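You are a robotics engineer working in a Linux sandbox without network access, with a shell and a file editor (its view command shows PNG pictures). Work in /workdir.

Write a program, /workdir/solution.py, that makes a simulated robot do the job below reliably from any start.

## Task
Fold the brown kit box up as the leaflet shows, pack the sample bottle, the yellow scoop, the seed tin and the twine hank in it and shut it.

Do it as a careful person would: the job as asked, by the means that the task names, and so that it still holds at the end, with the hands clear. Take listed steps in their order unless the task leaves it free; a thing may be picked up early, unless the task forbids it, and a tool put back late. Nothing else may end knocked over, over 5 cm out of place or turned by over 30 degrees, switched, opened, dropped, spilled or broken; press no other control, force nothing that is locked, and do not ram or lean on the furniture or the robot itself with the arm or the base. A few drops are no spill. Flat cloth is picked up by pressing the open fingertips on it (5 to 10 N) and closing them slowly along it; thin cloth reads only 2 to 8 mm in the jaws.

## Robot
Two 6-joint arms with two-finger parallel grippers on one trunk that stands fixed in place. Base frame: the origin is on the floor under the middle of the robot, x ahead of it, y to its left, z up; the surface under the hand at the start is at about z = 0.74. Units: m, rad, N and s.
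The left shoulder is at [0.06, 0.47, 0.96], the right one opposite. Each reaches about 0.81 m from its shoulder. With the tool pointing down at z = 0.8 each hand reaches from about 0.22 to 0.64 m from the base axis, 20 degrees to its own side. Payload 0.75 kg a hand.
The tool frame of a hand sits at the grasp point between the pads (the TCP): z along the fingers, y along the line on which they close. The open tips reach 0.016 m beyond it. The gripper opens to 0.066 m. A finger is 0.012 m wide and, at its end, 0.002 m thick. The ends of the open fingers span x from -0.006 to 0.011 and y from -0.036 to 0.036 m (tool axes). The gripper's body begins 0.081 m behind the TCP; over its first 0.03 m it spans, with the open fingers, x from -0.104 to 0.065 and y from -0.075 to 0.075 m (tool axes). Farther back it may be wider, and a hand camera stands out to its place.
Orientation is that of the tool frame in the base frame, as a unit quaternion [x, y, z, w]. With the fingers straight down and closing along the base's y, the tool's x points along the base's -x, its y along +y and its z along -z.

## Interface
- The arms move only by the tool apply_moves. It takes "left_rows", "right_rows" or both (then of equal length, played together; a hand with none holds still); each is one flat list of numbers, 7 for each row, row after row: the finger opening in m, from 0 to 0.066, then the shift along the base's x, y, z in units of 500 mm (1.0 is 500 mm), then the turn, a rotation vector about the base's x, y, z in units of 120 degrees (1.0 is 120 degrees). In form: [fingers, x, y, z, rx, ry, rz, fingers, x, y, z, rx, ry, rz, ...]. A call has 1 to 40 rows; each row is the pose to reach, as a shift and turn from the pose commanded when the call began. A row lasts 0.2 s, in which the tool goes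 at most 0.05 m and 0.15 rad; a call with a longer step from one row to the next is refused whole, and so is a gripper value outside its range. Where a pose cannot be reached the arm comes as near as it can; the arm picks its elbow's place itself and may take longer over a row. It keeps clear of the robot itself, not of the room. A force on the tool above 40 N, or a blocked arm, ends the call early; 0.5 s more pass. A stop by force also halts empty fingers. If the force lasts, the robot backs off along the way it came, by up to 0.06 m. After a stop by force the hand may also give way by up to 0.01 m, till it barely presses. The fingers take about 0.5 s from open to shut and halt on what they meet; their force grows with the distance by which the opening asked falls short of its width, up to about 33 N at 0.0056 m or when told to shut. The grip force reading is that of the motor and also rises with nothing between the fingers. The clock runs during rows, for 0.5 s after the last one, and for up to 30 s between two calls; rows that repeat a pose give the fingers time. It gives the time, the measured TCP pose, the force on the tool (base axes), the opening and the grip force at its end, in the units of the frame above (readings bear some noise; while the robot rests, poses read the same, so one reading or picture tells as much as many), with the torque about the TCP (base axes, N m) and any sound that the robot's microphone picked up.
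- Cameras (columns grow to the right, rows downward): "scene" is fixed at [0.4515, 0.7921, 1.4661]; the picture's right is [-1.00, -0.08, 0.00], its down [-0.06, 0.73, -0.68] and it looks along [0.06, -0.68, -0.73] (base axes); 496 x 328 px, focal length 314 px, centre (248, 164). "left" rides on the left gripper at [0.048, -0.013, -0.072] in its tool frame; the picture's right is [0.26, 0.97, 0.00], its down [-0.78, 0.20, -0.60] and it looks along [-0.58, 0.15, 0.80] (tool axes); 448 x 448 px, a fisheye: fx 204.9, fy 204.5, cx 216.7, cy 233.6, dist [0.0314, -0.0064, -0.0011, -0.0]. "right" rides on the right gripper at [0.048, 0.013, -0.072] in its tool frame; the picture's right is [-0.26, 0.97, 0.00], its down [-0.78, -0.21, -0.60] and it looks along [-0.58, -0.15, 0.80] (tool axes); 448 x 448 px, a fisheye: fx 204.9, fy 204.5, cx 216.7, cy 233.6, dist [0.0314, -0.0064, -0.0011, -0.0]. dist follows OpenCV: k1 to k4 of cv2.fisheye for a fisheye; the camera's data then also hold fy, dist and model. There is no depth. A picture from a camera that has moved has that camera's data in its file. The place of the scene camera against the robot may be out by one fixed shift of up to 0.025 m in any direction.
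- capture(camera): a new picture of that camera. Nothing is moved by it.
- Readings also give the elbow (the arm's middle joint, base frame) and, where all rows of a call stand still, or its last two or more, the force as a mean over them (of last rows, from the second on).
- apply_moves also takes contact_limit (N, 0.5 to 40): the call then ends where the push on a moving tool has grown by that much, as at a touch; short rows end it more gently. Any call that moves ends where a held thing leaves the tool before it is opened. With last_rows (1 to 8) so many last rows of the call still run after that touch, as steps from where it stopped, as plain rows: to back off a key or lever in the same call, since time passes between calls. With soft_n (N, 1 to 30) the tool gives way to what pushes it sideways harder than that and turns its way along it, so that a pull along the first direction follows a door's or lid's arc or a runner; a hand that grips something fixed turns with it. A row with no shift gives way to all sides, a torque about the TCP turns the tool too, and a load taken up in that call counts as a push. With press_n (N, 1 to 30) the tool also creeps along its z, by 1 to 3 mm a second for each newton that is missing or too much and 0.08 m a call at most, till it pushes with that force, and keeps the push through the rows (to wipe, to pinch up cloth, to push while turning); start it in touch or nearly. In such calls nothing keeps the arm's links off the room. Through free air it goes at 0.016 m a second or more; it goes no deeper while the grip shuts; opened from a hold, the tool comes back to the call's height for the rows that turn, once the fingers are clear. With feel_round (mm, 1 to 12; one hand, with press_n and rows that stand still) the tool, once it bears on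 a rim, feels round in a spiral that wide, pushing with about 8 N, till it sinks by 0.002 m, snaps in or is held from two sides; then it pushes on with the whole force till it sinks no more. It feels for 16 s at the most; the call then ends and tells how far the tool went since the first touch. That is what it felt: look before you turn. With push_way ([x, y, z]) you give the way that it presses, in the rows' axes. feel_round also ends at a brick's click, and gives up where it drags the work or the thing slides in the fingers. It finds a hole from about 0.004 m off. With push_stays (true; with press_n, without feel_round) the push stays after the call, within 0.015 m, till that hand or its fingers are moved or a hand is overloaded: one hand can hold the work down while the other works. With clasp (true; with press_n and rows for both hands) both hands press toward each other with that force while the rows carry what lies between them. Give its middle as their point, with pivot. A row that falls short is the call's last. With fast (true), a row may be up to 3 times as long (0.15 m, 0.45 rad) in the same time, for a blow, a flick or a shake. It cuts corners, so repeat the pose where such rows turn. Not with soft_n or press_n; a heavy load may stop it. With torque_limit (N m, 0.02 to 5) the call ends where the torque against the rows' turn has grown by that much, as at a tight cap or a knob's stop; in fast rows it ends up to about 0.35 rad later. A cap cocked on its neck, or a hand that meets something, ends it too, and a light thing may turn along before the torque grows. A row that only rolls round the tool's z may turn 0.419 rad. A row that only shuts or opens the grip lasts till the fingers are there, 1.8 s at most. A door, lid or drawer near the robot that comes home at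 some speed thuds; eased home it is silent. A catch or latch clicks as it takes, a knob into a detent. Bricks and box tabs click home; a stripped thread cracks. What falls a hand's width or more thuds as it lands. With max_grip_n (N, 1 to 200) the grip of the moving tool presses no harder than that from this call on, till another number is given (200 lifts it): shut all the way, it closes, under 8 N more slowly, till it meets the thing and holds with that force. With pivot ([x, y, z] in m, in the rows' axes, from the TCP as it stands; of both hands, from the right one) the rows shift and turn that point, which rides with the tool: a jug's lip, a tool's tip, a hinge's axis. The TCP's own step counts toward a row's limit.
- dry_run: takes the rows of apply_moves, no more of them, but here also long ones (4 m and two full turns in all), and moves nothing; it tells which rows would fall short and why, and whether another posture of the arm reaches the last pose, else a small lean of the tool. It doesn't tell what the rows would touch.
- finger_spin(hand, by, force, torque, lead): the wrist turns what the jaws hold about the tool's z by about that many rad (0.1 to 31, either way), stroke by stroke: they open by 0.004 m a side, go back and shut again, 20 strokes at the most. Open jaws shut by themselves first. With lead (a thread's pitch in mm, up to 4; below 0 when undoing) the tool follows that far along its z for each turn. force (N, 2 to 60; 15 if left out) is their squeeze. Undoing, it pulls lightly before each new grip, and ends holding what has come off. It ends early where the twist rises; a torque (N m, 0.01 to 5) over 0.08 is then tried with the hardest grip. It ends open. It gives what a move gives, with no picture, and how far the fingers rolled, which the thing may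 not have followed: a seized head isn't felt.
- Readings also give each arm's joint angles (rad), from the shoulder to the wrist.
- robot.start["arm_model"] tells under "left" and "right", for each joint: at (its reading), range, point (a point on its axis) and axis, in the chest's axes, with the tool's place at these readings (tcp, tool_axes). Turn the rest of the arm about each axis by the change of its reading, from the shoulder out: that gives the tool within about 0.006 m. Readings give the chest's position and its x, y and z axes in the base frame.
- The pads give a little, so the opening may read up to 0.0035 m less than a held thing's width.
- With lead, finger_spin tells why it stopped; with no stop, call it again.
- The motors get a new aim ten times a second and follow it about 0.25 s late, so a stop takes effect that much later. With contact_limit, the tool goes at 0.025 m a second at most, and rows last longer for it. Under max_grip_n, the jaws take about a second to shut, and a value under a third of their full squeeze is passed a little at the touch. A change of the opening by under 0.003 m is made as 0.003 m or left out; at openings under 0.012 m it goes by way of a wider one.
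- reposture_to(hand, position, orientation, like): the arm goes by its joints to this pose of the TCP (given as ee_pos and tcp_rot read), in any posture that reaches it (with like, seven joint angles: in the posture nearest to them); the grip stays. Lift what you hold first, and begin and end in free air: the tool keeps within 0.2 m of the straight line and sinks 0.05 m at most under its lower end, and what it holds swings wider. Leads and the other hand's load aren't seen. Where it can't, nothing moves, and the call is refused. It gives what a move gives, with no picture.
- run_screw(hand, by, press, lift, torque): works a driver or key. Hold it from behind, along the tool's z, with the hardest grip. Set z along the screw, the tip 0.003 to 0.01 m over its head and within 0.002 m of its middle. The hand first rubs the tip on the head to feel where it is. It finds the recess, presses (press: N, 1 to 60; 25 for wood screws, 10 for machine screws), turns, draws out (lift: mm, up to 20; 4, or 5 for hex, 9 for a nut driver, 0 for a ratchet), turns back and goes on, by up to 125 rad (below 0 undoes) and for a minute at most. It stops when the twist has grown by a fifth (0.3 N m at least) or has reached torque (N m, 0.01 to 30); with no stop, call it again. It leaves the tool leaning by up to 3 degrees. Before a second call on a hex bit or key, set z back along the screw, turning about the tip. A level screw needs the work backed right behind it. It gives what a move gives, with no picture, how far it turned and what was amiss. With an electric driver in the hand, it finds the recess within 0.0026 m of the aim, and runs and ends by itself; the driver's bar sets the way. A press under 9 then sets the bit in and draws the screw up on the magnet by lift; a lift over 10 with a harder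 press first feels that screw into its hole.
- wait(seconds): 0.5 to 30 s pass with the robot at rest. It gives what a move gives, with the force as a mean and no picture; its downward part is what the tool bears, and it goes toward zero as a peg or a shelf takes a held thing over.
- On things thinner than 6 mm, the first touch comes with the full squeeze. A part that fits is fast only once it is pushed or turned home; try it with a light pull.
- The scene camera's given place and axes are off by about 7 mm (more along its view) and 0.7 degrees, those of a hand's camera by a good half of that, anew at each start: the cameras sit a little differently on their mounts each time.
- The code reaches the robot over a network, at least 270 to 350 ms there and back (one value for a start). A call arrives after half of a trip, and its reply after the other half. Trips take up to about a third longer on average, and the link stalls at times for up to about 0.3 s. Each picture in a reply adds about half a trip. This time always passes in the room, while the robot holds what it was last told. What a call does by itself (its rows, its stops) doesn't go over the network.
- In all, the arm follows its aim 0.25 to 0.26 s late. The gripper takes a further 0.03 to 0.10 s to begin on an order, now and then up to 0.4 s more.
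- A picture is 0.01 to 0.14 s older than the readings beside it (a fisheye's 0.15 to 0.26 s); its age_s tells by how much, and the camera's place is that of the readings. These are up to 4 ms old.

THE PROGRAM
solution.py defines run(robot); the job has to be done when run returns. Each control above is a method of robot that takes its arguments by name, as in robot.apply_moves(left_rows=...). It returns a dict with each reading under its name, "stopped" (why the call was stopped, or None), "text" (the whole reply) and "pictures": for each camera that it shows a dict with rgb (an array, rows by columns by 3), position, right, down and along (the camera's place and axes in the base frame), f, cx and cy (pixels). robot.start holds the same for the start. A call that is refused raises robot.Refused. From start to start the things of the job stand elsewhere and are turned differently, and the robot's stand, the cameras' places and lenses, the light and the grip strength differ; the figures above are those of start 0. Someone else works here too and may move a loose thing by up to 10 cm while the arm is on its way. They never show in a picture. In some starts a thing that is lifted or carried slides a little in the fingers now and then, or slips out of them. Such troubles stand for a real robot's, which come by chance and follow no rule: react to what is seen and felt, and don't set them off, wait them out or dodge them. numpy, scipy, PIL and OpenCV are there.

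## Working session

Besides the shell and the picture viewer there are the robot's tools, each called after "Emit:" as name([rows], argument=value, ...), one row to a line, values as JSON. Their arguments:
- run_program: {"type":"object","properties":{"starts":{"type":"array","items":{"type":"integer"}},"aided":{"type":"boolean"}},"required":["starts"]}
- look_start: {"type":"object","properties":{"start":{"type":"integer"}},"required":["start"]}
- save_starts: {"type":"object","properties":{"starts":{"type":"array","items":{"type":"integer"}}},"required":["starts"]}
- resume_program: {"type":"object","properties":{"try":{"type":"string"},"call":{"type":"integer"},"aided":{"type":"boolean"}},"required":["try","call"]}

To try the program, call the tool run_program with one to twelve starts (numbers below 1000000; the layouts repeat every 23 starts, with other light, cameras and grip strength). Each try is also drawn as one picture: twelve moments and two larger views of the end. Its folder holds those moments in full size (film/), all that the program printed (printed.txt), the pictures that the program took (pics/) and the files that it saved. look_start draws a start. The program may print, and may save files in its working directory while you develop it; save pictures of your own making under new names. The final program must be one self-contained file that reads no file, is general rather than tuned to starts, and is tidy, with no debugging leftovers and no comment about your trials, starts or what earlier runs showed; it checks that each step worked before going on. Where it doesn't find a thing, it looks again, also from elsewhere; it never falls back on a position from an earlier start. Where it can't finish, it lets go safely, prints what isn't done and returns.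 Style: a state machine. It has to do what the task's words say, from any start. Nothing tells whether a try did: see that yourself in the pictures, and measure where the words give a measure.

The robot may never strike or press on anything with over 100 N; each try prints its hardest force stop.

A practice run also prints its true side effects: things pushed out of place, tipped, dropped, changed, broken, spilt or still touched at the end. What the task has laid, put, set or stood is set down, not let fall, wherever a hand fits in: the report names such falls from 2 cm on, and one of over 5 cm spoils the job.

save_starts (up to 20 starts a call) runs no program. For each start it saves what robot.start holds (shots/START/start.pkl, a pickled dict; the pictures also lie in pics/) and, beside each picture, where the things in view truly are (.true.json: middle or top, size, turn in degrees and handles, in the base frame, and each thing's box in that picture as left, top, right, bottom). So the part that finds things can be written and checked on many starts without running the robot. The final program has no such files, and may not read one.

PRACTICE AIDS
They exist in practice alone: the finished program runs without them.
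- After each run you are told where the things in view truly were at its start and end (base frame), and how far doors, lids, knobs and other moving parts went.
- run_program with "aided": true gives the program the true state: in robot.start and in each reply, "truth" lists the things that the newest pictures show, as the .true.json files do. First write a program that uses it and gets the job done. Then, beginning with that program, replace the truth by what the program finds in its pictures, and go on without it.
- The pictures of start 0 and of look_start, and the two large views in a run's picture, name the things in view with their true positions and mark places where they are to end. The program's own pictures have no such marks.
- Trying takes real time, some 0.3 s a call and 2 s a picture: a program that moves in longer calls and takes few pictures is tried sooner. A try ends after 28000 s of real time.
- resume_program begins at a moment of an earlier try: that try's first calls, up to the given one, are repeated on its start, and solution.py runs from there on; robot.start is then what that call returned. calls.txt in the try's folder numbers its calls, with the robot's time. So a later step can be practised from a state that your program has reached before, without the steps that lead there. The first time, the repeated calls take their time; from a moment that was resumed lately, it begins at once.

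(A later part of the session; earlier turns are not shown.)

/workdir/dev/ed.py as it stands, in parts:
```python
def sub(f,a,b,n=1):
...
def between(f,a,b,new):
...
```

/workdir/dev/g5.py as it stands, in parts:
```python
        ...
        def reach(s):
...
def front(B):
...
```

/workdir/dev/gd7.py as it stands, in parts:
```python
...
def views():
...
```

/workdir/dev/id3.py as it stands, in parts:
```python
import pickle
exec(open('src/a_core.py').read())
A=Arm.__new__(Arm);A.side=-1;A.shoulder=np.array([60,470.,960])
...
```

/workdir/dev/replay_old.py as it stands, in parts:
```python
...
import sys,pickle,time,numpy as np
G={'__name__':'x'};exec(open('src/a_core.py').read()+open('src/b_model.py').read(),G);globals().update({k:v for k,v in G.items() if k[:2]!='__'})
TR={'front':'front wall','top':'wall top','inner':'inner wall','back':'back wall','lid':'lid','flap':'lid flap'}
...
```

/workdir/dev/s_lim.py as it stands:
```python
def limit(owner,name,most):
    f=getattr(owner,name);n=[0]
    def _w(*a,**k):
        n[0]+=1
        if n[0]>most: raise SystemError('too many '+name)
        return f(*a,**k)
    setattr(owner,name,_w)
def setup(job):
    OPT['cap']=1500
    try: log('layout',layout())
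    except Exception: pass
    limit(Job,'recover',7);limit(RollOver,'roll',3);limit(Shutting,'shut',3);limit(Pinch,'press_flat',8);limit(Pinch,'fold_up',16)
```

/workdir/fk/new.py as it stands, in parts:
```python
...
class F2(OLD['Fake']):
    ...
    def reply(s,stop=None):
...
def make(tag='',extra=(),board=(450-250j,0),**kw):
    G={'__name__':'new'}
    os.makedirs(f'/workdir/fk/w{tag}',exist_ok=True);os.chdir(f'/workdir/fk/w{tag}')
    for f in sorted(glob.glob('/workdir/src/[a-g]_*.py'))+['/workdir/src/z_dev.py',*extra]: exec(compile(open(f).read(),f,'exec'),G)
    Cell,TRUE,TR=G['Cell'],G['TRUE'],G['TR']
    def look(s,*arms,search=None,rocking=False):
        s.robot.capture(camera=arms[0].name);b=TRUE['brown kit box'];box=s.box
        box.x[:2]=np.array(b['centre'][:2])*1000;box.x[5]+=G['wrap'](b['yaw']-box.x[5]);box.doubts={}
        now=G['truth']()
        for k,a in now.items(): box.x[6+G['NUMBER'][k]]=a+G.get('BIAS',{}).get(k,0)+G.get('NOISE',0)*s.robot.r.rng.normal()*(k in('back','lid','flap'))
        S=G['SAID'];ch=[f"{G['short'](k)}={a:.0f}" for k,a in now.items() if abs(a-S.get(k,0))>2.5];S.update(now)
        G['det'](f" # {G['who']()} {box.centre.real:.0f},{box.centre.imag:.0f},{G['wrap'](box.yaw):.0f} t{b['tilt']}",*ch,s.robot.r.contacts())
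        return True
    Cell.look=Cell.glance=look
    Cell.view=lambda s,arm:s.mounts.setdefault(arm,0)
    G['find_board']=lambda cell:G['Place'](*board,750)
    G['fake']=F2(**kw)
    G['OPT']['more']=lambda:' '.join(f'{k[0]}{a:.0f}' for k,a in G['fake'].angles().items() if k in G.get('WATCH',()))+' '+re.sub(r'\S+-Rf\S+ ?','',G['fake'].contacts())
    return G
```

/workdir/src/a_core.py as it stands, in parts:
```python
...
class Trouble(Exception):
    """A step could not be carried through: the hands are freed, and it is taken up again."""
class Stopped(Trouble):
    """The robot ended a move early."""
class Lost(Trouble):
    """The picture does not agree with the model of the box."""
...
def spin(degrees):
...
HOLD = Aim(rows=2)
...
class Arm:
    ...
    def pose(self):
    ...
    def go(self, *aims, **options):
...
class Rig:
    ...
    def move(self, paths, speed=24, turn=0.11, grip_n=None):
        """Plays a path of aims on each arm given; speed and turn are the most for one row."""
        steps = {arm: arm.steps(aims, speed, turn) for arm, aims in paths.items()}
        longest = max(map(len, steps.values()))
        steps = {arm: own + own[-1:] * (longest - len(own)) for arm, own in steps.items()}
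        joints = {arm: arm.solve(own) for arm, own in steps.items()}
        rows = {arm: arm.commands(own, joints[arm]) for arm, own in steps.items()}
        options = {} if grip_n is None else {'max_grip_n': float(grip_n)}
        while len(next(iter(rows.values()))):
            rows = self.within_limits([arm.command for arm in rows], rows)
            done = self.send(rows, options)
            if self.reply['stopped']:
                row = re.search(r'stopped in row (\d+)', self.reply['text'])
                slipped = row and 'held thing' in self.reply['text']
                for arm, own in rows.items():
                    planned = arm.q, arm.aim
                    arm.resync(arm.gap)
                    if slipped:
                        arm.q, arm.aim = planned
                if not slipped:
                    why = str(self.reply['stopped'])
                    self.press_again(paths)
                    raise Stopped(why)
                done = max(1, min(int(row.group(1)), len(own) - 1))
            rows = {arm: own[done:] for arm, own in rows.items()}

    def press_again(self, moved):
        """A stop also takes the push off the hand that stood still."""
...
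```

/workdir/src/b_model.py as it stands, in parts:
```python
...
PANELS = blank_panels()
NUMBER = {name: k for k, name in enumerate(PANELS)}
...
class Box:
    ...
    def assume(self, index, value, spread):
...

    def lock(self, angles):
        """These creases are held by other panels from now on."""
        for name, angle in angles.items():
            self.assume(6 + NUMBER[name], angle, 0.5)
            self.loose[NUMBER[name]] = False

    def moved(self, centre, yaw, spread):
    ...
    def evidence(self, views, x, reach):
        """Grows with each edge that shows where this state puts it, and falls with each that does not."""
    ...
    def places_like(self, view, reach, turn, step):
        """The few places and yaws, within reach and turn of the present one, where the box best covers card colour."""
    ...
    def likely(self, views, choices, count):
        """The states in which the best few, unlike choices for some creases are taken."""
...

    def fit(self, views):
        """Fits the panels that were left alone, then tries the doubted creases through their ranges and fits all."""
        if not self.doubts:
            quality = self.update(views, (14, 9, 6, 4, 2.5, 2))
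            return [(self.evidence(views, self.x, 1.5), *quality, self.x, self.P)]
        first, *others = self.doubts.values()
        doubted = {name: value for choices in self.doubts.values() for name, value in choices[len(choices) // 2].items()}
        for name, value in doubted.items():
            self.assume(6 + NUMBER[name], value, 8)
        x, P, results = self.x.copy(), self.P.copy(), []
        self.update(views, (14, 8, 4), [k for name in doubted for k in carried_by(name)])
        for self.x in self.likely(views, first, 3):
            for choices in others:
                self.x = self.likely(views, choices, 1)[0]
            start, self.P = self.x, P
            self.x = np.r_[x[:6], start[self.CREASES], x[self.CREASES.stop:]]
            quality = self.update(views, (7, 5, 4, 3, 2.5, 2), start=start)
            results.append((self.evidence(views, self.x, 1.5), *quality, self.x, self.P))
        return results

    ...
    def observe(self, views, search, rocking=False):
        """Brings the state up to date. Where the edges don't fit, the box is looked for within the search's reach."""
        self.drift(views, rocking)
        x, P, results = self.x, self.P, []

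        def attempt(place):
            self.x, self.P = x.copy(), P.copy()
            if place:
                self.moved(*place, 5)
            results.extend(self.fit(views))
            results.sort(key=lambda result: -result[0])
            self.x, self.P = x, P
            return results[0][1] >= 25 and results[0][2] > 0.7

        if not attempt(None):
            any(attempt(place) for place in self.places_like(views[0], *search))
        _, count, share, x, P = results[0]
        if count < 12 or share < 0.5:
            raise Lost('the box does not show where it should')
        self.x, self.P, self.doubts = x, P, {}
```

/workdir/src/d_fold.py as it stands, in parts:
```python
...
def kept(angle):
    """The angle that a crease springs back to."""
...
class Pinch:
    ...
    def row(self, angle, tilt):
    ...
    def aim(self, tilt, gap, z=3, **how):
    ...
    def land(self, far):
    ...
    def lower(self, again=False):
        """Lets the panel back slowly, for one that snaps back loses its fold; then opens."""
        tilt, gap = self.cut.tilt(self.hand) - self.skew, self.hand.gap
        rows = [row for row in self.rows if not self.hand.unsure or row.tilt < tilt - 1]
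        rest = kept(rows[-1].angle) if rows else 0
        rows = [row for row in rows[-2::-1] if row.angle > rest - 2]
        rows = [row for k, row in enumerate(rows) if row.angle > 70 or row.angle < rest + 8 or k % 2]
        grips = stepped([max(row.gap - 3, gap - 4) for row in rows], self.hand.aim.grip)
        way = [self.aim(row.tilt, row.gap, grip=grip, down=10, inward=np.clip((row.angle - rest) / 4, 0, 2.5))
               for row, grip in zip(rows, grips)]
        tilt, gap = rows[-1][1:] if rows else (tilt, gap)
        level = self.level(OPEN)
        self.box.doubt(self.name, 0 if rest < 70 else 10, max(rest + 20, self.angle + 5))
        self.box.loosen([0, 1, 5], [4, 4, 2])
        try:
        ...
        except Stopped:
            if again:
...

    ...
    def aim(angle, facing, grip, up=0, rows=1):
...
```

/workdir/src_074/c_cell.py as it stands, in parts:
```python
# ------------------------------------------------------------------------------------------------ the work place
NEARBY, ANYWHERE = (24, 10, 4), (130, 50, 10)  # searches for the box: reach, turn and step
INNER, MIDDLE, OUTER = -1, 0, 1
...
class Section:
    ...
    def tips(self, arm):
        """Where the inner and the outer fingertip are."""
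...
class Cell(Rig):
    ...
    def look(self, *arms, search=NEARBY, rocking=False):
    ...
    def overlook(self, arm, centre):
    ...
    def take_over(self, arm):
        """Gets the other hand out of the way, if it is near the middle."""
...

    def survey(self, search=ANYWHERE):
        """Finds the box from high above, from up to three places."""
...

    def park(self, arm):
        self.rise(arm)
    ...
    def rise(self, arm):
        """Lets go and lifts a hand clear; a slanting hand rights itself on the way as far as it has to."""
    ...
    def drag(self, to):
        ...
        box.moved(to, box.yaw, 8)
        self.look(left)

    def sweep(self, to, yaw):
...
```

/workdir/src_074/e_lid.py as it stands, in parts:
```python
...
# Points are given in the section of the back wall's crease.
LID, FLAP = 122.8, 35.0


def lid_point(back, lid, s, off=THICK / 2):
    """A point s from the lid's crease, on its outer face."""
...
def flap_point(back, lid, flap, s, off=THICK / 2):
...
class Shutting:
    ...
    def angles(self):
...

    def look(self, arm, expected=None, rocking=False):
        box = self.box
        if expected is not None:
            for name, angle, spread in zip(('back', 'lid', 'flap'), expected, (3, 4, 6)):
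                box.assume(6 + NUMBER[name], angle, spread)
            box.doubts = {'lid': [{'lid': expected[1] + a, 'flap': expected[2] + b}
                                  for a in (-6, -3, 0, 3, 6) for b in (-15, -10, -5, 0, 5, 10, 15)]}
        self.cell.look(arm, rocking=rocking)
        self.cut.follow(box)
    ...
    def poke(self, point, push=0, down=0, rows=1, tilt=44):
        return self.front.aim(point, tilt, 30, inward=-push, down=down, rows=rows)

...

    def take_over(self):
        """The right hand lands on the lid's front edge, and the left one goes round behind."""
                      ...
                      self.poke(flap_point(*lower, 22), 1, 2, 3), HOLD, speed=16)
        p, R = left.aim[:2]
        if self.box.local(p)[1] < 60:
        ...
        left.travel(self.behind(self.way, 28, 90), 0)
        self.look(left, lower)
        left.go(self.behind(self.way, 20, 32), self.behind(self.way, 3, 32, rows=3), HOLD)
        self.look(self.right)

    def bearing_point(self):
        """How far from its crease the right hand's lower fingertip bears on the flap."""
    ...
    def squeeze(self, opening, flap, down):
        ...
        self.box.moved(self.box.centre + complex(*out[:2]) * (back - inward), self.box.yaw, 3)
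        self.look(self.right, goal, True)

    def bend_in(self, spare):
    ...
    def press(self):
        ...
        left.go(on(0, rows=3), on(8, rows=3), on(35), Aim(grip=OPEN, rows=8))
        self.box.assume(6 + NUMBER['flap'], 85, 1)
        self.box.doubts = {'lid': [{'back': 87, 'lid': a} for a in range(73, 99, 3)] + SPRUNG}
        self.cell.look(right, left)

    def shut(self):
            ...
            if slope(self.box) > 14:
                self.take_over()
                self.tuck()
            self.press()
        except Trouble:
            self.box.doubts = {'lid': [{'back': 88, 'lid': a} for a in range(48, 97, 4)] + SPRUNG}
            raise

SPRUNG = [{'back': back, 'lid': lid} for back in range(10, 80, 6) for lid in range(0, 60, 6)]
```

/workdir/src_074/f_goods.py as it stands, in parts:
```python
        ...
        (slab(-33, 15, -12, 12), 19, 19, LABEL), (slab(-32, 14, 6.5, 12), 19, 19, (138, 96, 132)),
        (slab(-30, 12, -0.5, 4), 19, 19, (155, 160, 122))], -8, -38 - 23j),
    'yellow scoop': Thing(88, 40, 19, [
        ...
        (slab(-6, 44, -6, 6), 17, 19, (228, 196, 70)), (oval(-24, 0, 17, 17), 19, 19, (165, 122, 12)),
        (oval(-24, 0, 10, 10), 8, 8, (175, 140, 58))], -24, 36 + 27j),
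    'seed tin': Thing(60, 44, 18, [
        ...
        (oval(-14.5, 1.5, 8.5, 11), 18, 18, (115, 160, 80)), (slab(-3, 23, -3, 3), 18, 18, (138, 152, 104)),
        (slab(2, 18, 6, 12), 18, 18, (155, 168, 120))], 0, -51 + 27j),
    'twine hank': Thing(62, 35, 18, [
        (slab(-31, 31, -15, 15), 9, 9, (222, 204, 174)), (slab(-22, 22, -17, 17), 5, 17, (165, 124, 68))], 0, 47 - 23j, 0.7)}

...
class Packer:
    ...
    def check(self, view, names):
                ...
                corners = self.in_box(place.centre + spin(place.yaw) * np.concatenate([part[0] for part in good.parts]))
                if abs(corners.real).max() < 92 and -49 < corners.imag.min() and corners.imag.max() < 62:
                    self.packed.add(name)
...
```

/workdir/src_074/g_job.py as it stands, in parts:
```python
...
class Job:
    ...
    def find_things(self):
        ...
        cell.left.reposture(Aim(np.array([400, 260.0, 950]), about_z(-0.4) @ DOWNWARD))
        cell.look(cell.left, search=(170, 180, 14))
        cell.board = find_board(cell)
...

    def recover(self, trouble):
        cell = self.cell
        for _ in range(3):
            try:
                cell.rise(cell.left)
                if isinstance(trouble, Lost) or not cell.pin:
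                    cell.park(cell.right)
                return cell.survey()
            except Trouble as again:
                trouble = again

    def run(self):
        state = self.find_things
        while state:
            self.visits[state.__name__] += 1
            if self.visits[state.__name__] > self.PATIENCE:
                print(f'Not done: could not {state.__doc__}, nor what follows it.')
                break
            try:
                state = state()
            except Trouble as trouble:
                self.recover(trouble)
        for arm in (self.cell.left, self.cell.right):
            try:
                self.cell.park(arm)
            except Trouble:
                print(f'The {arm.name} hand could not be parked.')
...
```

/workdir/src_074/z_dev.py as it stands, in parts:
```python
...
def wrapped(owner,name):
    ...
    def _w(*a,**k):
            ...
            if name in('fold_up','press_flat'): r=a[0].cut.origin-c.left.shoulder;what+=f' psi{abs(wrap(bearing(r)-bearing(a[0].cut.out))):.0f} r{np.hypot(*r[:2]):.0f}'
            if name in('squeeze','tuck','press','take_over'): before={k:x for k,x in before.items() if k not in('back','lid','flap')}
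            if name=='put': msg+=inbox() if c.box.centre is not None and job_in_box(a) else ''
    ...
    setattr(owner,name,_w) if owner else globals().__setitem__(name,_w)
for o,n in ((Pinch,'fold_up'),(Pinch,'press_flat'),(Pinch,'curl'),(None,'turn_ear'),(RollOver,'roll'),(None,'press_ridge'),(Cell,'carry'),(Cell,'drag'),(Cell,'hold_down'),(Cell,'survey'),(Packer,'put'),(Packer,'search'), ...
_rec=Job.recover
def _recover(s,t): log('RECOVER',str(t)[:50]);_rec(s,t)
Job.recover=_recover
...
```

View /workdir/v/a.png

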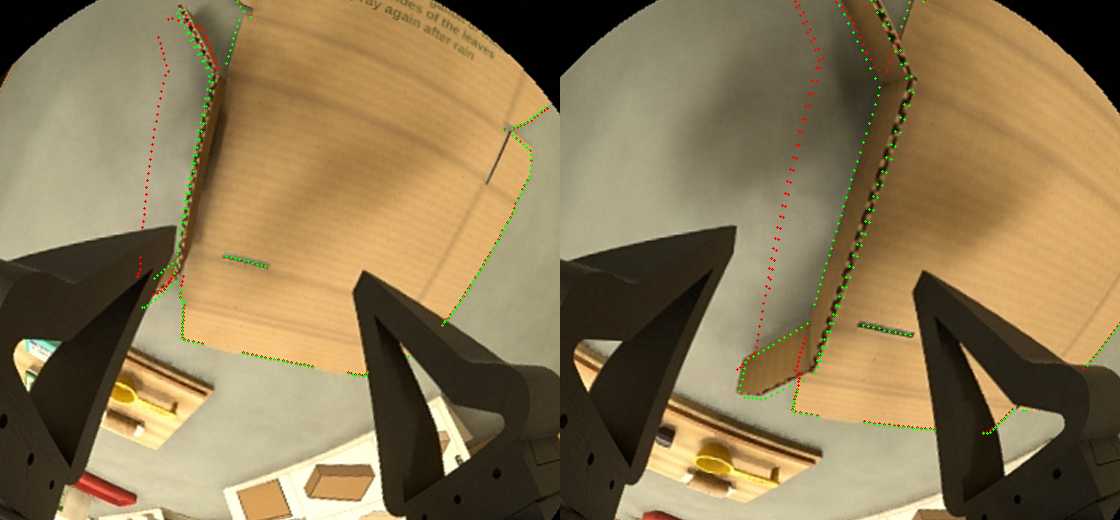

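```bash
cd /workdir && python - <<'E'
import sys;sys.path.insert(0,'dev')
from ed import *
f='src/a_core.py'
sub(f,'''                if not slipped:
                    why = str(self.reply['stopped'])
                    self.press_again(paths)
                    raise Stopped(why)
''','''                self.press_again(paths)
                if not slipped:
                    raise Stopped(why)
''')
sub(f,"            if self.reply['stopped']:\n","            if why := self.reply['stopped']:\n")
f='src/b_model.py'
sub(f,'''    def fit(self, views):''','''    def suspects(self, views, x):
        """Doubts about those free creases that show clearly better at another angle than this state gives them."""
        known, self.x, doubts = self.x, x, {}
        for name in PANELS:
            if self.loose[NUMBER[name]] and name != 'top':
                best, = self.likely(views, [{name: a} for a in np.arange(-49 * ('ear' in name), 125, 3.5)], 1)
                if self.evidence(views, best, 3) > self.evidence(views, self.x, 3) + 4:
                    self.x = best
                    doubts[name] = [{name: self[name]}]
        self.x = known
        return doubts

    def fit(self, views):''')
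between(f,"        if not attempt(None):","        _, count, share",'''        if not attempt(None) and not any(attempt(place) for place in self.places_like(views[0], *search)):
            best, doubts = results[0][3], self.doubts
            if suspects := self.suspects(views, best):
                self.doubts = doubts | suspects
                attempt((complex(*best[:2]), best[5]))
                self.doubts = doubts
''')
sub(f,"Where the edges don't fit, the box is looked for within the search's reach.\"\"\"","Where the edges don't fit, the box is looked for within the search's reach,\n        and then its creases are gone through.\"\"\"")
f='src/c_cell.py'
sub(f,"NEARBY, ANYWHERE = (24, 10, 4), (130, 50, 10)  #","NEARBY, AROUND, ANYWHERE = (24, 10, 4), (130, 50, 10), (182, 180, 14)  #")
between(f,"    def survey(","    def park(",'''    def survey(self):
        """Finds the box from high above: about where it was, or else anywhere on the left hand's side of the table."""
        box, was = self.box, self.box.centre
        middle = was + spin(box.yaw) * 40j
        for spot, centre, search in ((middle, was, AROUND), (middle - 50 + 80j, was, ANYWHERE),
                                     (400 + 360j, 400 + 400j, ANYWHERE), (450 + 200j, 450 + 160j, ANYWHERE)):
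            self.overlook(self.left, spot)
            box.moved(centre, box.yaw, 8)
            with suppress(Lost):
                return self.look(self.left, search=search)
        box.moved(was, box.yaw, 0)
        raise Lost('the box is not to be found')

''')
f='src/d_fold.py'
sub(f,"max(rest + 20, self.angle + 5))","max([self.angle + 5] + [kept(row.angle) + 20 for row in self.rows]))")
f='src/f_goods.py'
sub(f,"-38 - 23j","-38 - 21j");sub(f,"36 + 27j","39 + 29j");sub(f,"-51 + 27j","-47 + 31j");sub(f,"47 - 23j","47 - 21j")
sub(f,"< 92 and -49 < corners.imag.min() and corners.imag.max() < 62","< 95 and -56 < corners.imag.min() and corners.imag.max() < 68")
f='src/e_lid.py'
between(f,"    def look(self, arm","        self.cell.look(arm, rocking",'''    def look(self, arm, expected=None, rocking=False):
        box = self.box
        if expected is not None:
            lid, flap = expected[0] + expected[1] - 89, expected[2]
            box.lock({'back': 89}, 1.5)
            box.doubts = {'lid': [{'lid': lid + a, 'flap': flap + b} for a in range(-6, 7, 3) for b in range(-15, 16, 5)]}
''')
sub(f,"return self.front.aim(point, tilt, 30,","return self.front.aim(point, tilt, 32,")
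between(f,"    def take_over(self):","        p, R = left.aim[:2]",'''    def land(self):
        """The right hand's lower fingertip comes down on the flap, and again if it is too near its crease or its edge."""
        for _ in range(3):
            (back, lid, flap), tip = self.angles(), self.front.tips(self.right)[0]
            touch, lower = flap_point(back, lid, flap, 21), (back, max(lid + 2, 155 - back), flap + 4)
            self.right.go(self.poke((tip[0] - 5, max(tip[1], touch[1]) + 13), rows=2), self.poke(touch + [-5, 12], rows=2),
                          self.poke(touch, rows=2), self.poke(flap_point(*lower, 21), 1, 2, 3), HOLD, speed=16)
            self.look(self.right, lower)
            if abs(self.bearing_point() - 22) < 5:
                return
        raise Trouble('the fingertip missed the flap')

    def back_up(self):
        """The left hand leaves the lid and goes round behind the box."""
        left = self.left
''')
sub(f,"        self.look(left, lower)\n","        self.look(left)\n")
sub(f,"        self.look(self.right)\n\n    def bearing","        self.look(self.right, held)\n\n    def bearing")
sub(f,"        left = self.left\n        p, R","        left, held = self.left, self.angles()\n        p, R")
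sub(f,"                self.take_over()\n","                self.land()\n                self.back_up()\n")
sub(f,'''        self.look(self.right, goal, True)
''','''        if np.linalg.norm(self.left.pose()[0] - self.left.aim.p) > 14:
            raise Trouble('the flap does not give way')
        self.look(self.right, goal, True)
''')
sub(f,'''        self.box.assume(6 + NUMBER['flap'], 85, 1)
        self.box.doubts = {'lid': [{'back': 87, 'lid': a} for a in range(73, 99, 3)] + SPRUNG}
''','''        self.box.doubts = {'lid': LET_GO}
''')
sub(f,"{'lid': [{'back': 88, 'lid': a} for a in range(48, 97, 4)] + SPRUNG}","{'lid': LET_GO}")
between(f,"\n\nSPRUNG =",None,"")
sub(f,"LID, FLAP = 122.8, 35.0\n",'''LID, FLAP = 122.8, 35.0
LET_GO = [{'back': 87, 'lid': lid, 'flap': 180 - lid} for lid in range(75, 99, 3)] + [
    {'back': back, 'lid': lid, 'flap': 52} for back in range(10, 92, 6) for lid in range(0, min(back + 20, 76), 5)]
''')
f='src/b_model.py'
sub(f,"def lock(self, angles):","def lock(self, angles, spread=0.5):");sub(f,"angle, 0.5)\n            self.loose","angle, spread)\n            self.loose")
f='src/g_job.py'
sub(f,"search=(170, 180, 14)","search=ANYWHERE")
between(f,"    def recover(","        for arm in (self.cell.left",'''    def recover(self, trouble):
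        """Frees the hands, and tells whether the box is found again."""
        cell = self.cell
        for _ in range(3):
            try:
                cell.rise(cell.left)
                if isinstance(trouble, Lost) or not cell.pin:
                    cell.park(cell.right)
                cell.survey()
                return True
            except Trouble as again:
                trouble = again
        return False

    def run(self):
        state, hopeful = self.find_things, True
        while state and hopeful:
            self.visits[state.__name__] += 1
            try:
                state = state()
            except Trouble as trouble:
                hopeful = self.recover(trouble)
            hopeful &= max(self.visits.values()) < self.PATIENCE
        if state:
            print(f'Not done: could not {state.__doc__}, nor what follows it.')
''')
sub('src/z_dev.py',"(Shutting,'take_over')","(Shutting,'land'),(Shutting,'back_up')");sub('src/z_dev.py',"'press','take_over')","'press','land','back_up')")
E
python --version; cat fk/new.py | head -60
```

```text
Python 3.13.15
# runs the final-form program on the replica; the tracker is replaced by the truth
import os,sys,glob,re
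sys.path.insert(0,'/workdir/fk')
from base import load
OLD=load()
import numpy as np
class Refused(Exception): pass
class F2(OLD['Fake']):
    Refused=Refused
    def reply(s,stop=None):
        r=super().reply(stop)
        if s.clicked and not getattr(s,'told',0): s.told=1;r['text']+='\nheard: click, click'
        r['truth']=[dict(t,name=t['name'] if t['name']=='brown kit box' else t['name']) for t in r['truth']]
        return r
def make(tag='',extra=(),board=(450-250j,0),**kw):
    G={'__name__':'new'}
    os.makedirs(f'/workdir/fk/w{tag}',exist_ok=True);os.chdir(f'/workdir/fk/w{tag}')
    for f in sorted(glob.glob('/workdir/src/[a-g]_*.py'))+['/workdir/src/z_dev.py',*extra]: exec(compile(open(f).read(),f,'exec'),G)
    Cell,TRUE,TR=G['Cell'],G['TRUE'],G['TR']
    def look(s,*arms,search=None,rocking=False):
        s.robot.capture(camera=arms[0].name);b=TRUE['brown kit box'];box=s.box
        box.x[:2]=np.array(b['centre'][:2])*1000;box.x[5]+=G['wrap'](b['yaw']-box.x[5]);box.doubts={}
        now=G['truth']()
        for k,a in now.items(): box.x[6+G['NUMBER'][k]]=a+G.get('BIAS',{}).get(k,0)+G.get('NOISE',0)*s.robot.r.rng.normal()*(k in('back','lid','flap'))
        S=G['SAID'];ch=[f"{G['short'](k)}={a:.0f}" for k,a in now.items() if abs(a-S.get(k,0))>2.5];S.update(now)
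        G['det'](f" # {G['who']()} {box.centre.real:.0f},{box.centre.imag:.0f},{G['wrap'](box.yaw):.0f} t{b['tilt']}",*ch,s.robot.r.contacts())
        return True
    Cell.look=Cell.glance=look
    Cell.view=lambda s,arm:s.mounts.setdefault(arm,0)
    G['find_board']=lambda cell:G['Place'](*board,750)
    G['fake']=F2(**kw)
    G['OPT']['more']=lambda:' '.join(f'{k[0]}{a:.0f}' for k,a in G['fake'].angles().items() if k in G.get('WATCH',()))+' '+re.sub(r'\S+-Rf\S+ ?','',G['fake'].contacts())
    return G
```

```bash
cd /workdir/fk && time python n5.py "study([{},dict(mu=0.4),dict(mu=0.9)])"
```

```text
{} -2/107 -1/109 -3/107 -1/107 -1/109 -1/109 -2/101 -1/111
{'mu': 0.4} -2/104 -2/107 -1/102 -3/102 -0/104 -3/106 -1/102 -2/106multiprocessing.pool.RemoteTraceback: 
"""
Traceback (most recent call last):
  File "/workdir/fk/n5.py", line 13, in one
    job.run()
    ~~~~~~~^^
  File "/workdir/src/g_job.py", line 156, in run
    hopeful &= max(self.visits.values()) < self.PATIENCE
TypeError: unsupported operand type(s) for &=: 'NoneType' and 'bool'
"""

The above exception was the direct cause of the following exception:

Traceback (most recent call last):
  File "/workdir/fk/n5.py", line 23, in <module>
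    if __name__=='__main__': exec(sys.argv[1])
                             ~~~~^^^^^^^^^^^^^
  File "<string>", line 1, in <module>
  File "/workdir/fk/n5.py", line 22, in study
    for how in hows: print(how,*pool.map(one,[(how,(1.0,1.3,0.8,1.15)[k%4],how.get("mu",0.6),(0.6,0.8)[k//4%2],PL[k%3],k,35) for k in range(n)]),flush=True)
                                ~~~~~~~~^^^^^^^^^^^^^^^^^^^^^^^^^^^^^^^^^^^^^^^^^^^^^^^^^^^^^^^^^^^^^^^^^^^^^^^^^^^^^^^^^^^^^^^^^^^^^^^^^^^^^^^^
TypeError: unsupported operand type(s) for &=: 'NoneType' and 'bool'

real	0m59.208s
user	1m52.171s
sys	0m0.237s
```

```bash
cd /workdir && cat fk/n10.py; grep -n "class Fake" -A75 dev/fake.py | cut -c1-240 | sed -n 1,76p
```

```text
# the whole front from flat, with T/I strength ratios
from n6 import *
RAT=[0.8,1.0,1.15,1.25,1.35,1.45]
def one(a):
    P,seed=a;out=[];r=np.random.default_rng(seed+99);rat=P.get('rat') or RAT[seed%6]
    with contextlib.redirect_stdout(io.StringIO()):
        lo=P.get('side',86);sets=dict(sideR=r.uniform(lo,lo+4),sideL=r.uniform(lo,lo+4),fearR=86+r.uniform(-2,2),fearL=86+r.uniform(-2,2))
        G,job,cell=world(seed,PLACE['inner'][0],sets,P,k=dict(top=rat**.5,inner=rat**-.5,front=r.uniform(.85,1.15)),M=r.uniform(1.15,1.55));f=G['fake'];G['WATCH']=['front','top','inner'];box=cell.box
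        if P.get('trace'): f.trace=lambda f:cell.robot.n in P['trace'] and G['det']('      ',G['OPT']['more'](),tips(G,cell))
        state=job.raise_front
        for _ in range(12):
            if state==job.turn_back_ears or P.get('upto') and job.tries['curl']: break
            t=f.d.time
            try: state=state()
            except G['Trouble'] as e: out.append('X');job.recover(e)
            a=f.angles()
            if f.d.time>t: out.append('ok' if f.clicked else (f"F{a['front']:.0f}" if a['front']>3 else '')+f"T{a['top']:.0f}I{a['inner']:.0f}")
    if P.get('show'): print(open('det.txt').read())
    return f'{rat}:'+'>'.join(out)+'!'*f.stops,f.top,f.d.time,f.clicked
def study(sets,seeds=range(6)):
    with Pool(2) as pool:
        for P in sets:
            r=pool.map(one,[(P,s) for s in seeds],1)
            print(sum(x[3] for x in r),' '.join(x[0] for x in r),f'F{np.mean([x[1] for x in r]):.0f} t{np.mean([x[2] for x in r]):.0f}',P,flush=True)
if __name__=='__main__': exec(sys.argv[1])
--
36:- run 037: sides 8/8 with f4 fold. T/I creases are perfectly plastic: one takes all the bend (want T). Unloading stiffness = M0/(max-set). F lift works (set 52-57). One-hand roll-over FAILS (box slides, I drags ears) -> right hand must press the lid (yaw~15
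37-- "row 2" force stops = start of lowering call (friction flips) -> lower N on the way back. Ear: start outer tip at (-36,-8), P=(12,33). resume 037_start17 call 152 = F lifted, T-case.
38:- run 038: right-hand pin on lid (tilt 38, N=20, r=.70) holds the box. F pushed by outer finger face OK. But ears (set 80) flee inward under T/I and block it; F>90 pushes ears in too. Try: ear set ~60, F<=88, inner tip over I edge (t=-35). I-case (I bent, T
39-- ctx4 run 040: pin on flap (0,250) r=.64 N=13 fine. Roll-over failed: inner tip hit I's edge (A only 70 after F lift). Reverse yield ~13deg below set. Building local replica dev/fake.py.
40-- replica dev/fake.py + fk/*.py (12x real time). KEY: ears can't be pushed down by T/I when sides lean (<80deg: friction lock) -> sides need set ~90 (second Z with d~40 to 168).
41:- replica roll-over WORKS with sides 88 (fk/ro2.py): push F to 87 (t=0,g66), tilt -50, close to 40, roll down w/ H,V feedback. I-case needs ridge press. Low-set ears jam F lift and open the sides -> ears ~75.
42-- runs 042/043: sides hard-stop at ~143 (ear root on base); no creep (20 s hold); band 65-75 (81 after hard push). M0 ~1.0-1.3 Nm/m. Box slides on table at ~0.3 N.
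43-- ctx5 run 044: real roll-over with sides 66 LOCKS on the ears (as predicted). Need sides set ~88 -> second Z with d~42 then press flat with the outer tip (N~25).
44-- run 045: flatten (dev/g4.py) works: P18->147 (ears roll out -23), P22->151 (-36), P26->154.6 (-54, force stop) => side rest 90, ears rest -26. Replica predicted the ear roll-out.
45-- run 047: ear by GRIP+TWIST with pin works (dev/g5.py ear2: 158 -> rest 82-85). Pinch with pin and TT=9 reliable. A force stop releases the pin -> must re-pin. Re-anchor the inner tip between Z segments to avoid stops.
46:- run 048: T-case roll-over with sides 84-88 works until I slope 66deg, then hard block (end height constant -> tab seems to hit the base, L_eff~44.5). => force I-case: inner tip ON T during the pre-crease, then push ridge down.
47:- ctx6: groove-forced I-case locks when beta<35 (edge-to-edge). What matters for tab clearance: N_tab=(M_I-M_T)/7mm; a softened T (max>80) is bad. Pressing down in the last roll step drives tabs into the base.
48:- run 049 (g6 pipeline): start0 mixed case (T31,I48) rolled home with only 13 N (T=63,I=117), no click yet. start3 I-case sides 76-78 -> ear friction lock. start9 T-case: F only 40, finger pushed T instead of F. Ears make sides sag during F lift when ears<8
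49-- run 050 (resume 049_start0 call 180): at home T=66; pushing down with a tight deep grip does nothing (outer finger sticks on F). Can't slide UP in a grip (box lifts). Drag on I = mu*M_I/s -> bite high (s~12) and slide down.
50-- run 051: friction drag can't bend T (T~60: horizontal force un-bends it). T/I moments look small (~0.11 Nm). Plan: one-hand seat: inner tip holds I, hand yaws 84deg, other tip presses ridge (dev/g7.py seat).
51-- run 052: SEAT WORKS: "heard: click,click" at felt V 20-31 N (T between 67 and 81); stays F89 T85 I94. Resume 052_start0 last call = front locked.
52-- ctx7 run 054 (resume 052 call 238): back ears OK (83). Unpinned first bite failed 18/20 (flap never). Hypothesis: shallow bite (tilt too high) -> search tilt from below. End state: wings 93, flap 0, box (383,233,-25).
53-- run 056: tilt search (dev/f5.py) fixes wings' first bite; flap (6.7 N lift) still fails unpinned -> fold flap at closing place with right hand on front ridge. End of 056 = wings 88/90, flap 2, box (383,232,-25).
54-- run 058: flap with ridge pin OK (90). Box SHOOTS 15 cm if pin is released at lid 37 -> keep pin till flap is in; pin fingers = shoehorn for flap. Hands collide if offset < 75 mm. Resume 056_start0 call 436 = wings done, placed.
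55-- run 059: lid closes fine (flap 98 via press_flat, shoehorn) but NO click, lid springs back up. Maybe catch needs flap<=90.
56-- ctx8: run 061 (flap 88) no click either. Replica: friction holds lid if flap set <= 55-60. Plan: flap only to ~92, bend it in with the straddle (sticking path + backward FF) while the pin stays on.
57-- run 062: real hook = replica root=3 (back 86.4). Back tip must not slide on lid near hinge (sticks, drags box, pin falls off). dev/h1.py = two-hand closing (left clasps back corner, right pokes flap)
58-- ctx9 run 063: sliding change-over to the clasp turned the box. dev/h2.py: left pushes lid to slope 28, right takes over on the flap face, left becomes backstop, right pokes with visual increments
36:class Fake:
37-    def __init__(s,c=(0.44,0.35),yaw=156,sets={},mu=0.6,mut=0.75,M=1.3,grip=30,hands={},seed=0,film=0,k={},click=False,shown=1.15):
38-        s.m=m=mujoco.MjModel.from_xml_string(fake_xml(mu,mut));s.d=d=mujoco.MjData(m);s.rng=np.random.default_rng(seed);s.gs=grip;s.own={};s.shown=shown;s.top=0;s.cap=200;s.film=film;s.frames=[];s.next=0
39-        s.J=np.array([m.joint(n).id for n in NAMES[1:]]);s.Q=m.jnt_qposadr[s.J];s.V=m.jnt_dofadr[s.J];s.M0=np.array([CLEN[n.rstrip('LR')]*M/1000*k.get(n,1) for n in NAMES[1:]])
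40-        s.rest=np.array([sets.get(n,sets.get(n.rstrip('LR'),0.)) for n in NAMES[1:]],float);d.qpos[s.Q]=np.radians(s.rest+[sets.get(n.rstrip('LR')+'+',0) for n in NAMES[1:]]);m.dof_frictionloss[s.V]=0.07*s.M0
41-        d.qpos[:7]=[c[0],c[1],0.7415,math.cos(rad(yaw/2)),0,0,math.sin(rad(yaw/2))];s.A={};s.hard=0;s.stops=0;s.clicked=False;s.peak=s.rest.copy()
42-        for h in SH:
43-            p,R=hands.get(h,(np.array([0.38,0.25*-SG[h],0.95]),DOWN));q=ik(h,p,R);i=m.joint(h+'0');a=m.actuator(h+'0').id
44-            s.A[h]=dict(q=slice(i.qposadr[0],i.qposadr[0]+6),f=i.qposadr[0]+6,a=a,qc=q-sag(h,q),g=0.066);A=s.A[h];A['cmd']=fk(h,A['qc'])
45-            d.qpos[A['q']]=q;d.qpos[A['f']:A['f']+2]=0.033
46-        goal=s.rest.copy();k=IDX['front']-1
47-        if click:
48-            s.clicked=True
49-            for n in('front','top','inner'): d.qpos[s.Q[IDX[n]-1]]=math.pi/2
50-        elif goal[k]:
51-            d.qpos[s.Q[k]]=0
52-            for f in np.linspace(0,1,25): s.rest=goal.copy();s.rest[k]*=f;s.run(0.02)
53-        s.run(0.4);s.start=s.reply()
54-    def creases(s):
55-        th=np.degrees(s.d.qpos[s.Q]);s.peak=np.maximum(s.peak,th);s.rest=np.minimum(np.maximum(s.rest,np.minimum(0.58*th-6.5,th-11.2)),np.where(th<0,np.maximum(0.58*th+6.5,th+11.2),th+13))
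56-        span=np.where(th>s.rest,np.maximum((s.rest+6.5)/0.58-s.rest,11.2),np.maximum(((abs(s.rest)+6.5)/0.58-abs(s.rest))*np.where(s.rest<0,1,0.6),13))
57-        s.m.jnt_stiffness[s.J]=s.M0/np.radians(span);s.m.qpos_spring[s.Q]=np.radians(s.rest)
58-        if s.clicked:
59-            for n in('front','top','inner'): s.m.jnt_stiffness[s.J[IDX[n]-1]]=4;s.m.qpos_spring[s.Q[IDX[n]-1]]=math.pi/2
60-        else:
61-            t=s.tab()
62-            if max(abs(th[IDX[n]-1]-90) for n in('front','top','inner'))<9: s.clicked=True
63-    def tab(s):
64-        b,i=s.d.body('base'),s.d.body('inner');return b.xmat.reshape(3,3)[:,1:].T@(i.xpos+i.xmat.reshape(3,3)@[0,-.042,0]-b.xpos)*1000+[0,1.5]
65-    def wrench(s,h):
66-        A=s.A[h];q=s.d.qpos[A['q']];w=np.linalg.solve(jac(h,q).T,-s.shown*SHOWN*A.get('z',0)-bias(q));w[3:]*=0.1
67-        return A.get('ext',0)+w
68-    def true(s,h):
69-        d=s.d;w=np.zeros(6);f=np.zeros(6);own=s.own.setdefault(h,[g for g in range(s.m.ngeom) if s.m.geom(g).name.startswith(h)]);p=d.body(h).xpos
70-        on=np.isin(d.contact.geom,own)
71-        for i in np.flatnonzero(on[:,0]!=on[:,1]):
72-            c=d.contact[i];mujoco.mj_contactForce(s.m,d,i,f);F=c.frame.reshape(3,3).T@f[:3]*(1 if on[i,1] else -1);w+=np.r_[F,np.cross(c.pos-p,F)]
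73-        return w
74-    def run(s,T,to={},watch=False):
75-        n=max(1,round(T/0.02));d=s.d;Fs=[];st={h:s.A[h]['qc']+sag(h,s.A[h]['qc']) for h in SH};en={h:to[h]+sag(h,to[h]) if h in to else st[h] for h in SH}
76-        for i in range(1,n+1):
77-            for h,A in s.A.items():
78-                d.ctrl[A['a']:A['a']+6]=st[h]+(en[h]-st[h])*i/n;d.ctrl[A['a']+6:A['a']+8]=A['g']/2
79-                F=min(s.gs,A.get('cap',200));s.m.actuator_forcerange[A['a']+6:A['a']+8]=[-F,33]
80-            v0=d.qvel.copy();q0=d.qpos.copy();fr=np.zeros(s.m.nv)
81-            for k in (0,1): s.creases();mujoco.mj_step(s.m,d,5);e=slice(d.ne,d.ne+d.nf);fr[d.efc_id[e]]+=d.efc_force[e]/2
82-            if i>n-5:
83-                for h,A in s.A.items():
84-                    V=slice(A['q'].start-1,A['q'].stop-1);q=(d.qpos[A['q']]+q0[A['q']])/2
85-                    t=KJ*(d.ctrl[A['a']:A['a']+6]-q-0.1*(d.qpos[A['q']]-q0[A['q']])/0.02)+fr[V];A['sum']=t+A['sum']*(i>n-4) if 'sum' in A else t
86-                    if i==n: A['ext']=np.linalg.solve(jac(h,q).T,-A['sum']/min(n,5))
87-            for h,A in s.A.items(): q=d.qpos[A['q']].copy();A['z']=np.clip(A.get('z',0)+(q-A.get('q0',q))/2e-4,-1,1);A['q0']=q
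88-            if s.film and d.time>=s.next: s.next=d.time+s.film;s.snap()
89-        for h in to: s.A[h]['qc']=to[h]
90-        F=max(np.linalg.norm(s.wrench(h)[:3]) for h in to) if watch else 0;s.top=max(s.top,F);return F>39
91-    def angles(s): return dict(zip(NAMES[1:],np.degrees(s.d.qpos[s.Q])))
92-    def reply(s,stop=None):
93-        d=s.d;r=dict(clock=round(d.time,1),stopped=stop,text='stopped '+stop if stop else 'clock')
94-        for h,A in s.A.items():
95-            q=d.qpos[A['q']].copy();p,R=fk(h,q);w=s.wrench(h)
96-            r.update({h+'_ee_pos':p,h+'_joint angles':np.insert(q,2,0),h+'_contact_force':w[:3],h+'_moment':w[3:]+np.cross(0.1997*R[:,2],w[:3]),h+'_gripper_width':round(float(d.qpos[A['f']]*2),4),h+'_grasp_force':round(float(max(0,-d.act
97-        R=d.body('base').xmat.reshape(3,3)
98-        r['truth']=[dict(name='brown kit box',centre=list(d.qpos[:3]),yaw=math.degrees(math.atan2(R[1,0],R[0,0])),tilt=round(math.degrees(math.acos(min(1,R[2,2])))))]+[dict(name=TRUTH[n],now=round(float(a),1)) for n,a in s.angles().items
99-        r['pictures']={c:None for c in('left','right','scene')};return r
100-    def capture(s,camera): s.run(0.2);return s.reply()
101-    def wait(s,seconds): s.run(seconds);return s.reply()
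102-    def reposture_to(s,hand,position,orientation,like=None):
103-        R=Rot.from_quat(orientation).as_matrix();q=ik(hand,position,R);s.run(1.5,{hand:q});s.A[hand]['cmd']=(np.array(position),R);s.run(0.5);return s.reply()
104-    def apply_moves(s,left_rows=None,right_rows=None,max_grip_n=None,**k):
105-        rows={h:np.reshape(x,(-1,7)) for h,x in (('left',left_rows),('right',right_rows)) if x is not None};base={h:s.A[h]['cmd'] for h in rows};stop=None
106-        for i in range(len(next(iter(rows.values())))):
107-            to={}
108-            for h,x in rows.items():
109-                A=s.A[h];A['cmd']=(base[h][0]+x[i,1:4]*0.5,mat(x[i,4:]*rad(120))@base[h][1]);q=ik(h,*A['cmd'],A['qc']);to[h]=A['qc'] if q is None else q
110-                if max_grip_n: A['cap']=max_grip_n
111-                dg=x[i,0]-A['g']
```

```bash
cd /workdir && sed -i "s/log('RECOVER',str(t)\[:50\]);_rec(s,t)/log('RECOVER',str(t)[:50]);return _rec(s,t)/" src/z_dev.py && grep -n "def land\|def back_up\|def suspects" src/*.py && (cd fk && python n5.py "study([dict(mu=0.9)])") && bash mk.sh dev/lay.py dev/s_lim.py && python dev/smoke.py 16 | tail -3
```

```text
src/b_model.py:380:    def suspects(self, views, x):
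src/d_fold.py:148:    def land(self, far):
src/e_lid.py:113:    def land(self):
src/e_lid.py:125:    def back_up(self):
{'mu': 0.9} -1/118r 100/112!rr -2/110 100/114rr 100/113rr 99/112rr -1/123 102/99rr
ABORT too many recover
end t1264 ttle:147,-307,19,46 coop:221,-230,19,46  tin:202,-372,19,46 hank:278,-293,19,46
```

```bash
cd /workdir/fk && python n5.py "study([dict(mu=0.75)]);one((dict(mu=0.9),1.3,0.9,0.6,PL[1],1,35),2)" | grep -v "travel\|hold_down\|rise\|raise_back" | cut -c1-210 | sed 's/ g3[0-9.]*\/[0-9]*\/[0-9]*//' | awk '/^\{/ || /c[0-9]+ (land|squeeze) r/ || /TROUBLE/' | head -16
```

```text
{'mu': 0.75} -1/110 -2/109 -3/110 9/112!rr -1/118r -0/112 -2/102 101/98rr
squeeze  22,106 p4.8 c30 t48+2 B=90 L=68 flap=98 TROUBLE the flap does not give way
tuck  c22 t40+10 B=90 L=68 flap=98 TROUBLE the flap does not give way
carry  c41 t71+2 TROUBLE in row 4: the force on the tool passed its limit
   c16 land r 25,-66,91 25,-42,114 e2 F10/6 B=90 L=63 flap=54 t0 flap-Rf-1:2  
   c23 squeeze r 25,-71,75 25,-47,98 e2 F9/6 B=90 L=69 flap=58 t0 back-bearR:1 back-bearL:1 back-Lf1:4 back-Lf-1:2 flap-Rf-1:2  back-bearR:1 back-bearL:1 back-Lf1:4 back-Lf-1:2 
   c25 squeeze r 25,-71,71 25,-47,95 e2 F7/7 B=90 L=68 flap=70 t0 back-bearR:1 back-bearL:1 back-Lf1:7 back-Lf-1:4 flap-Rf-1:6  back-bearR:1 back-bearL:1 back-Lf1:7 back-Lf-1:4 
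   c27 squeeze r 25,-68,66 25,-44,89 e1 F8/7 B=88 L=70 flap=95 t0 back-Lf1:7 back-Lf-1:5 flap-Rf-1:9  back-Lf1:7 back-Lf-1:5 
   c29 squeeze r 25,-55,66 25,-31,89 e1 F8/7 B=90 L=68 flap=98 t0 back-Lf1:9 back-Lf-1:5 flap-Rf-1:10  back-Lf1:9 back-Lf-1:5 
   c31 squeeze r 25,-55,66 25,-31,90 e2 F25/2 B=90 L=68 flap=99 t0 back-bearR:1 back-bearL:1 back-Lf1:11 back-Lf-1:6 flap-Rf-1:10  back-bearR:1 back-bearL:1 back-Lf1:11 back-Lf-1:6 
squeeze  22,106 p4.8 c30 t48+2 B=90 L=68 flap=98 TROUBLE the flap does not give way
tuck  c22 t40+10 B=90 L=68 flap=98 TROUBLE the flap does not give way
carry  c41 t71+2 TROUBLE in row 4: the force on the tool passed its limit
```

```bash
cd /workdir/fk && python n5.py "one((dict(mu=0.9),1.3,0.9,0.6,PL[1],1,35),2)" | grep -E "c[0-9]+ squeeze l|# squeeze" | cut -c1-75 | head -10;  python n5.py "one((dict(mu=0.75),1.15,0.75,0.6,PL[0],3,35),2)" | grep -E "c[0-9]+ (squeeze|tuck) |TROUBLE" | sed 's/ g[0-9.]*\/[0-9]*\/[0-9]*//; s/  [a-z].*//' | cut -c1-150 | head -18
```

```text
   c23 squeeze l 59,71,30 -7,71,30 e4 F18/-7 g66.0/66/0 B=90 L=69 flap=58 t
 # squeeze 369,208,-21 t0 L=69 flap=58 back-bearR:1 back-bearL:1 back-Lf1:3
   c25 squeeze l 59,67,30 -7,67,30 e10 F20/-5 g66.0/66/0 B=90 L=68 flap=70 
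 # squeeze 367,203,-21 t0 flap=71 back-bearR:1 back-bearL:1 back-Lf1:7 back
   c27 squeeze l 59,61,30 -7,61,30 e10 F19/-3 g66.0/66/0 B=88 L=70 flap=95 
 # squeeze 363,190,-21 t0 flap=95 back-Lf1:7 back-Lf-1:5 flap-Rf-1:9
   c29 squeeze l 59,72,30 -7,72,30 e12 F22/-6 g66.0/66/0 B=90 L=68 flap=98 
 # squeeze 363,190,-21 t0 flap=98 back-Lf1:9 back-Lf-1:5 flap-Rf-1:10
   c31 squeeze l 59,72,30 -7,72,30 e15 F23/-4 g66.0/66/0 B=90 L=68 flap=99 
squeeze  22,104 p4.4 c28 t46+2 B=90 L=72 flap=88 TROUBLE the flap does not give way
tuck
press
 
 
 
 
 
 
 
 
squeeze  22,104 p4.4 c28 t46+2 B=90 L=72 flap=88 TROUBLE the flap does not give way
tuck
 
 
 
 
 
```

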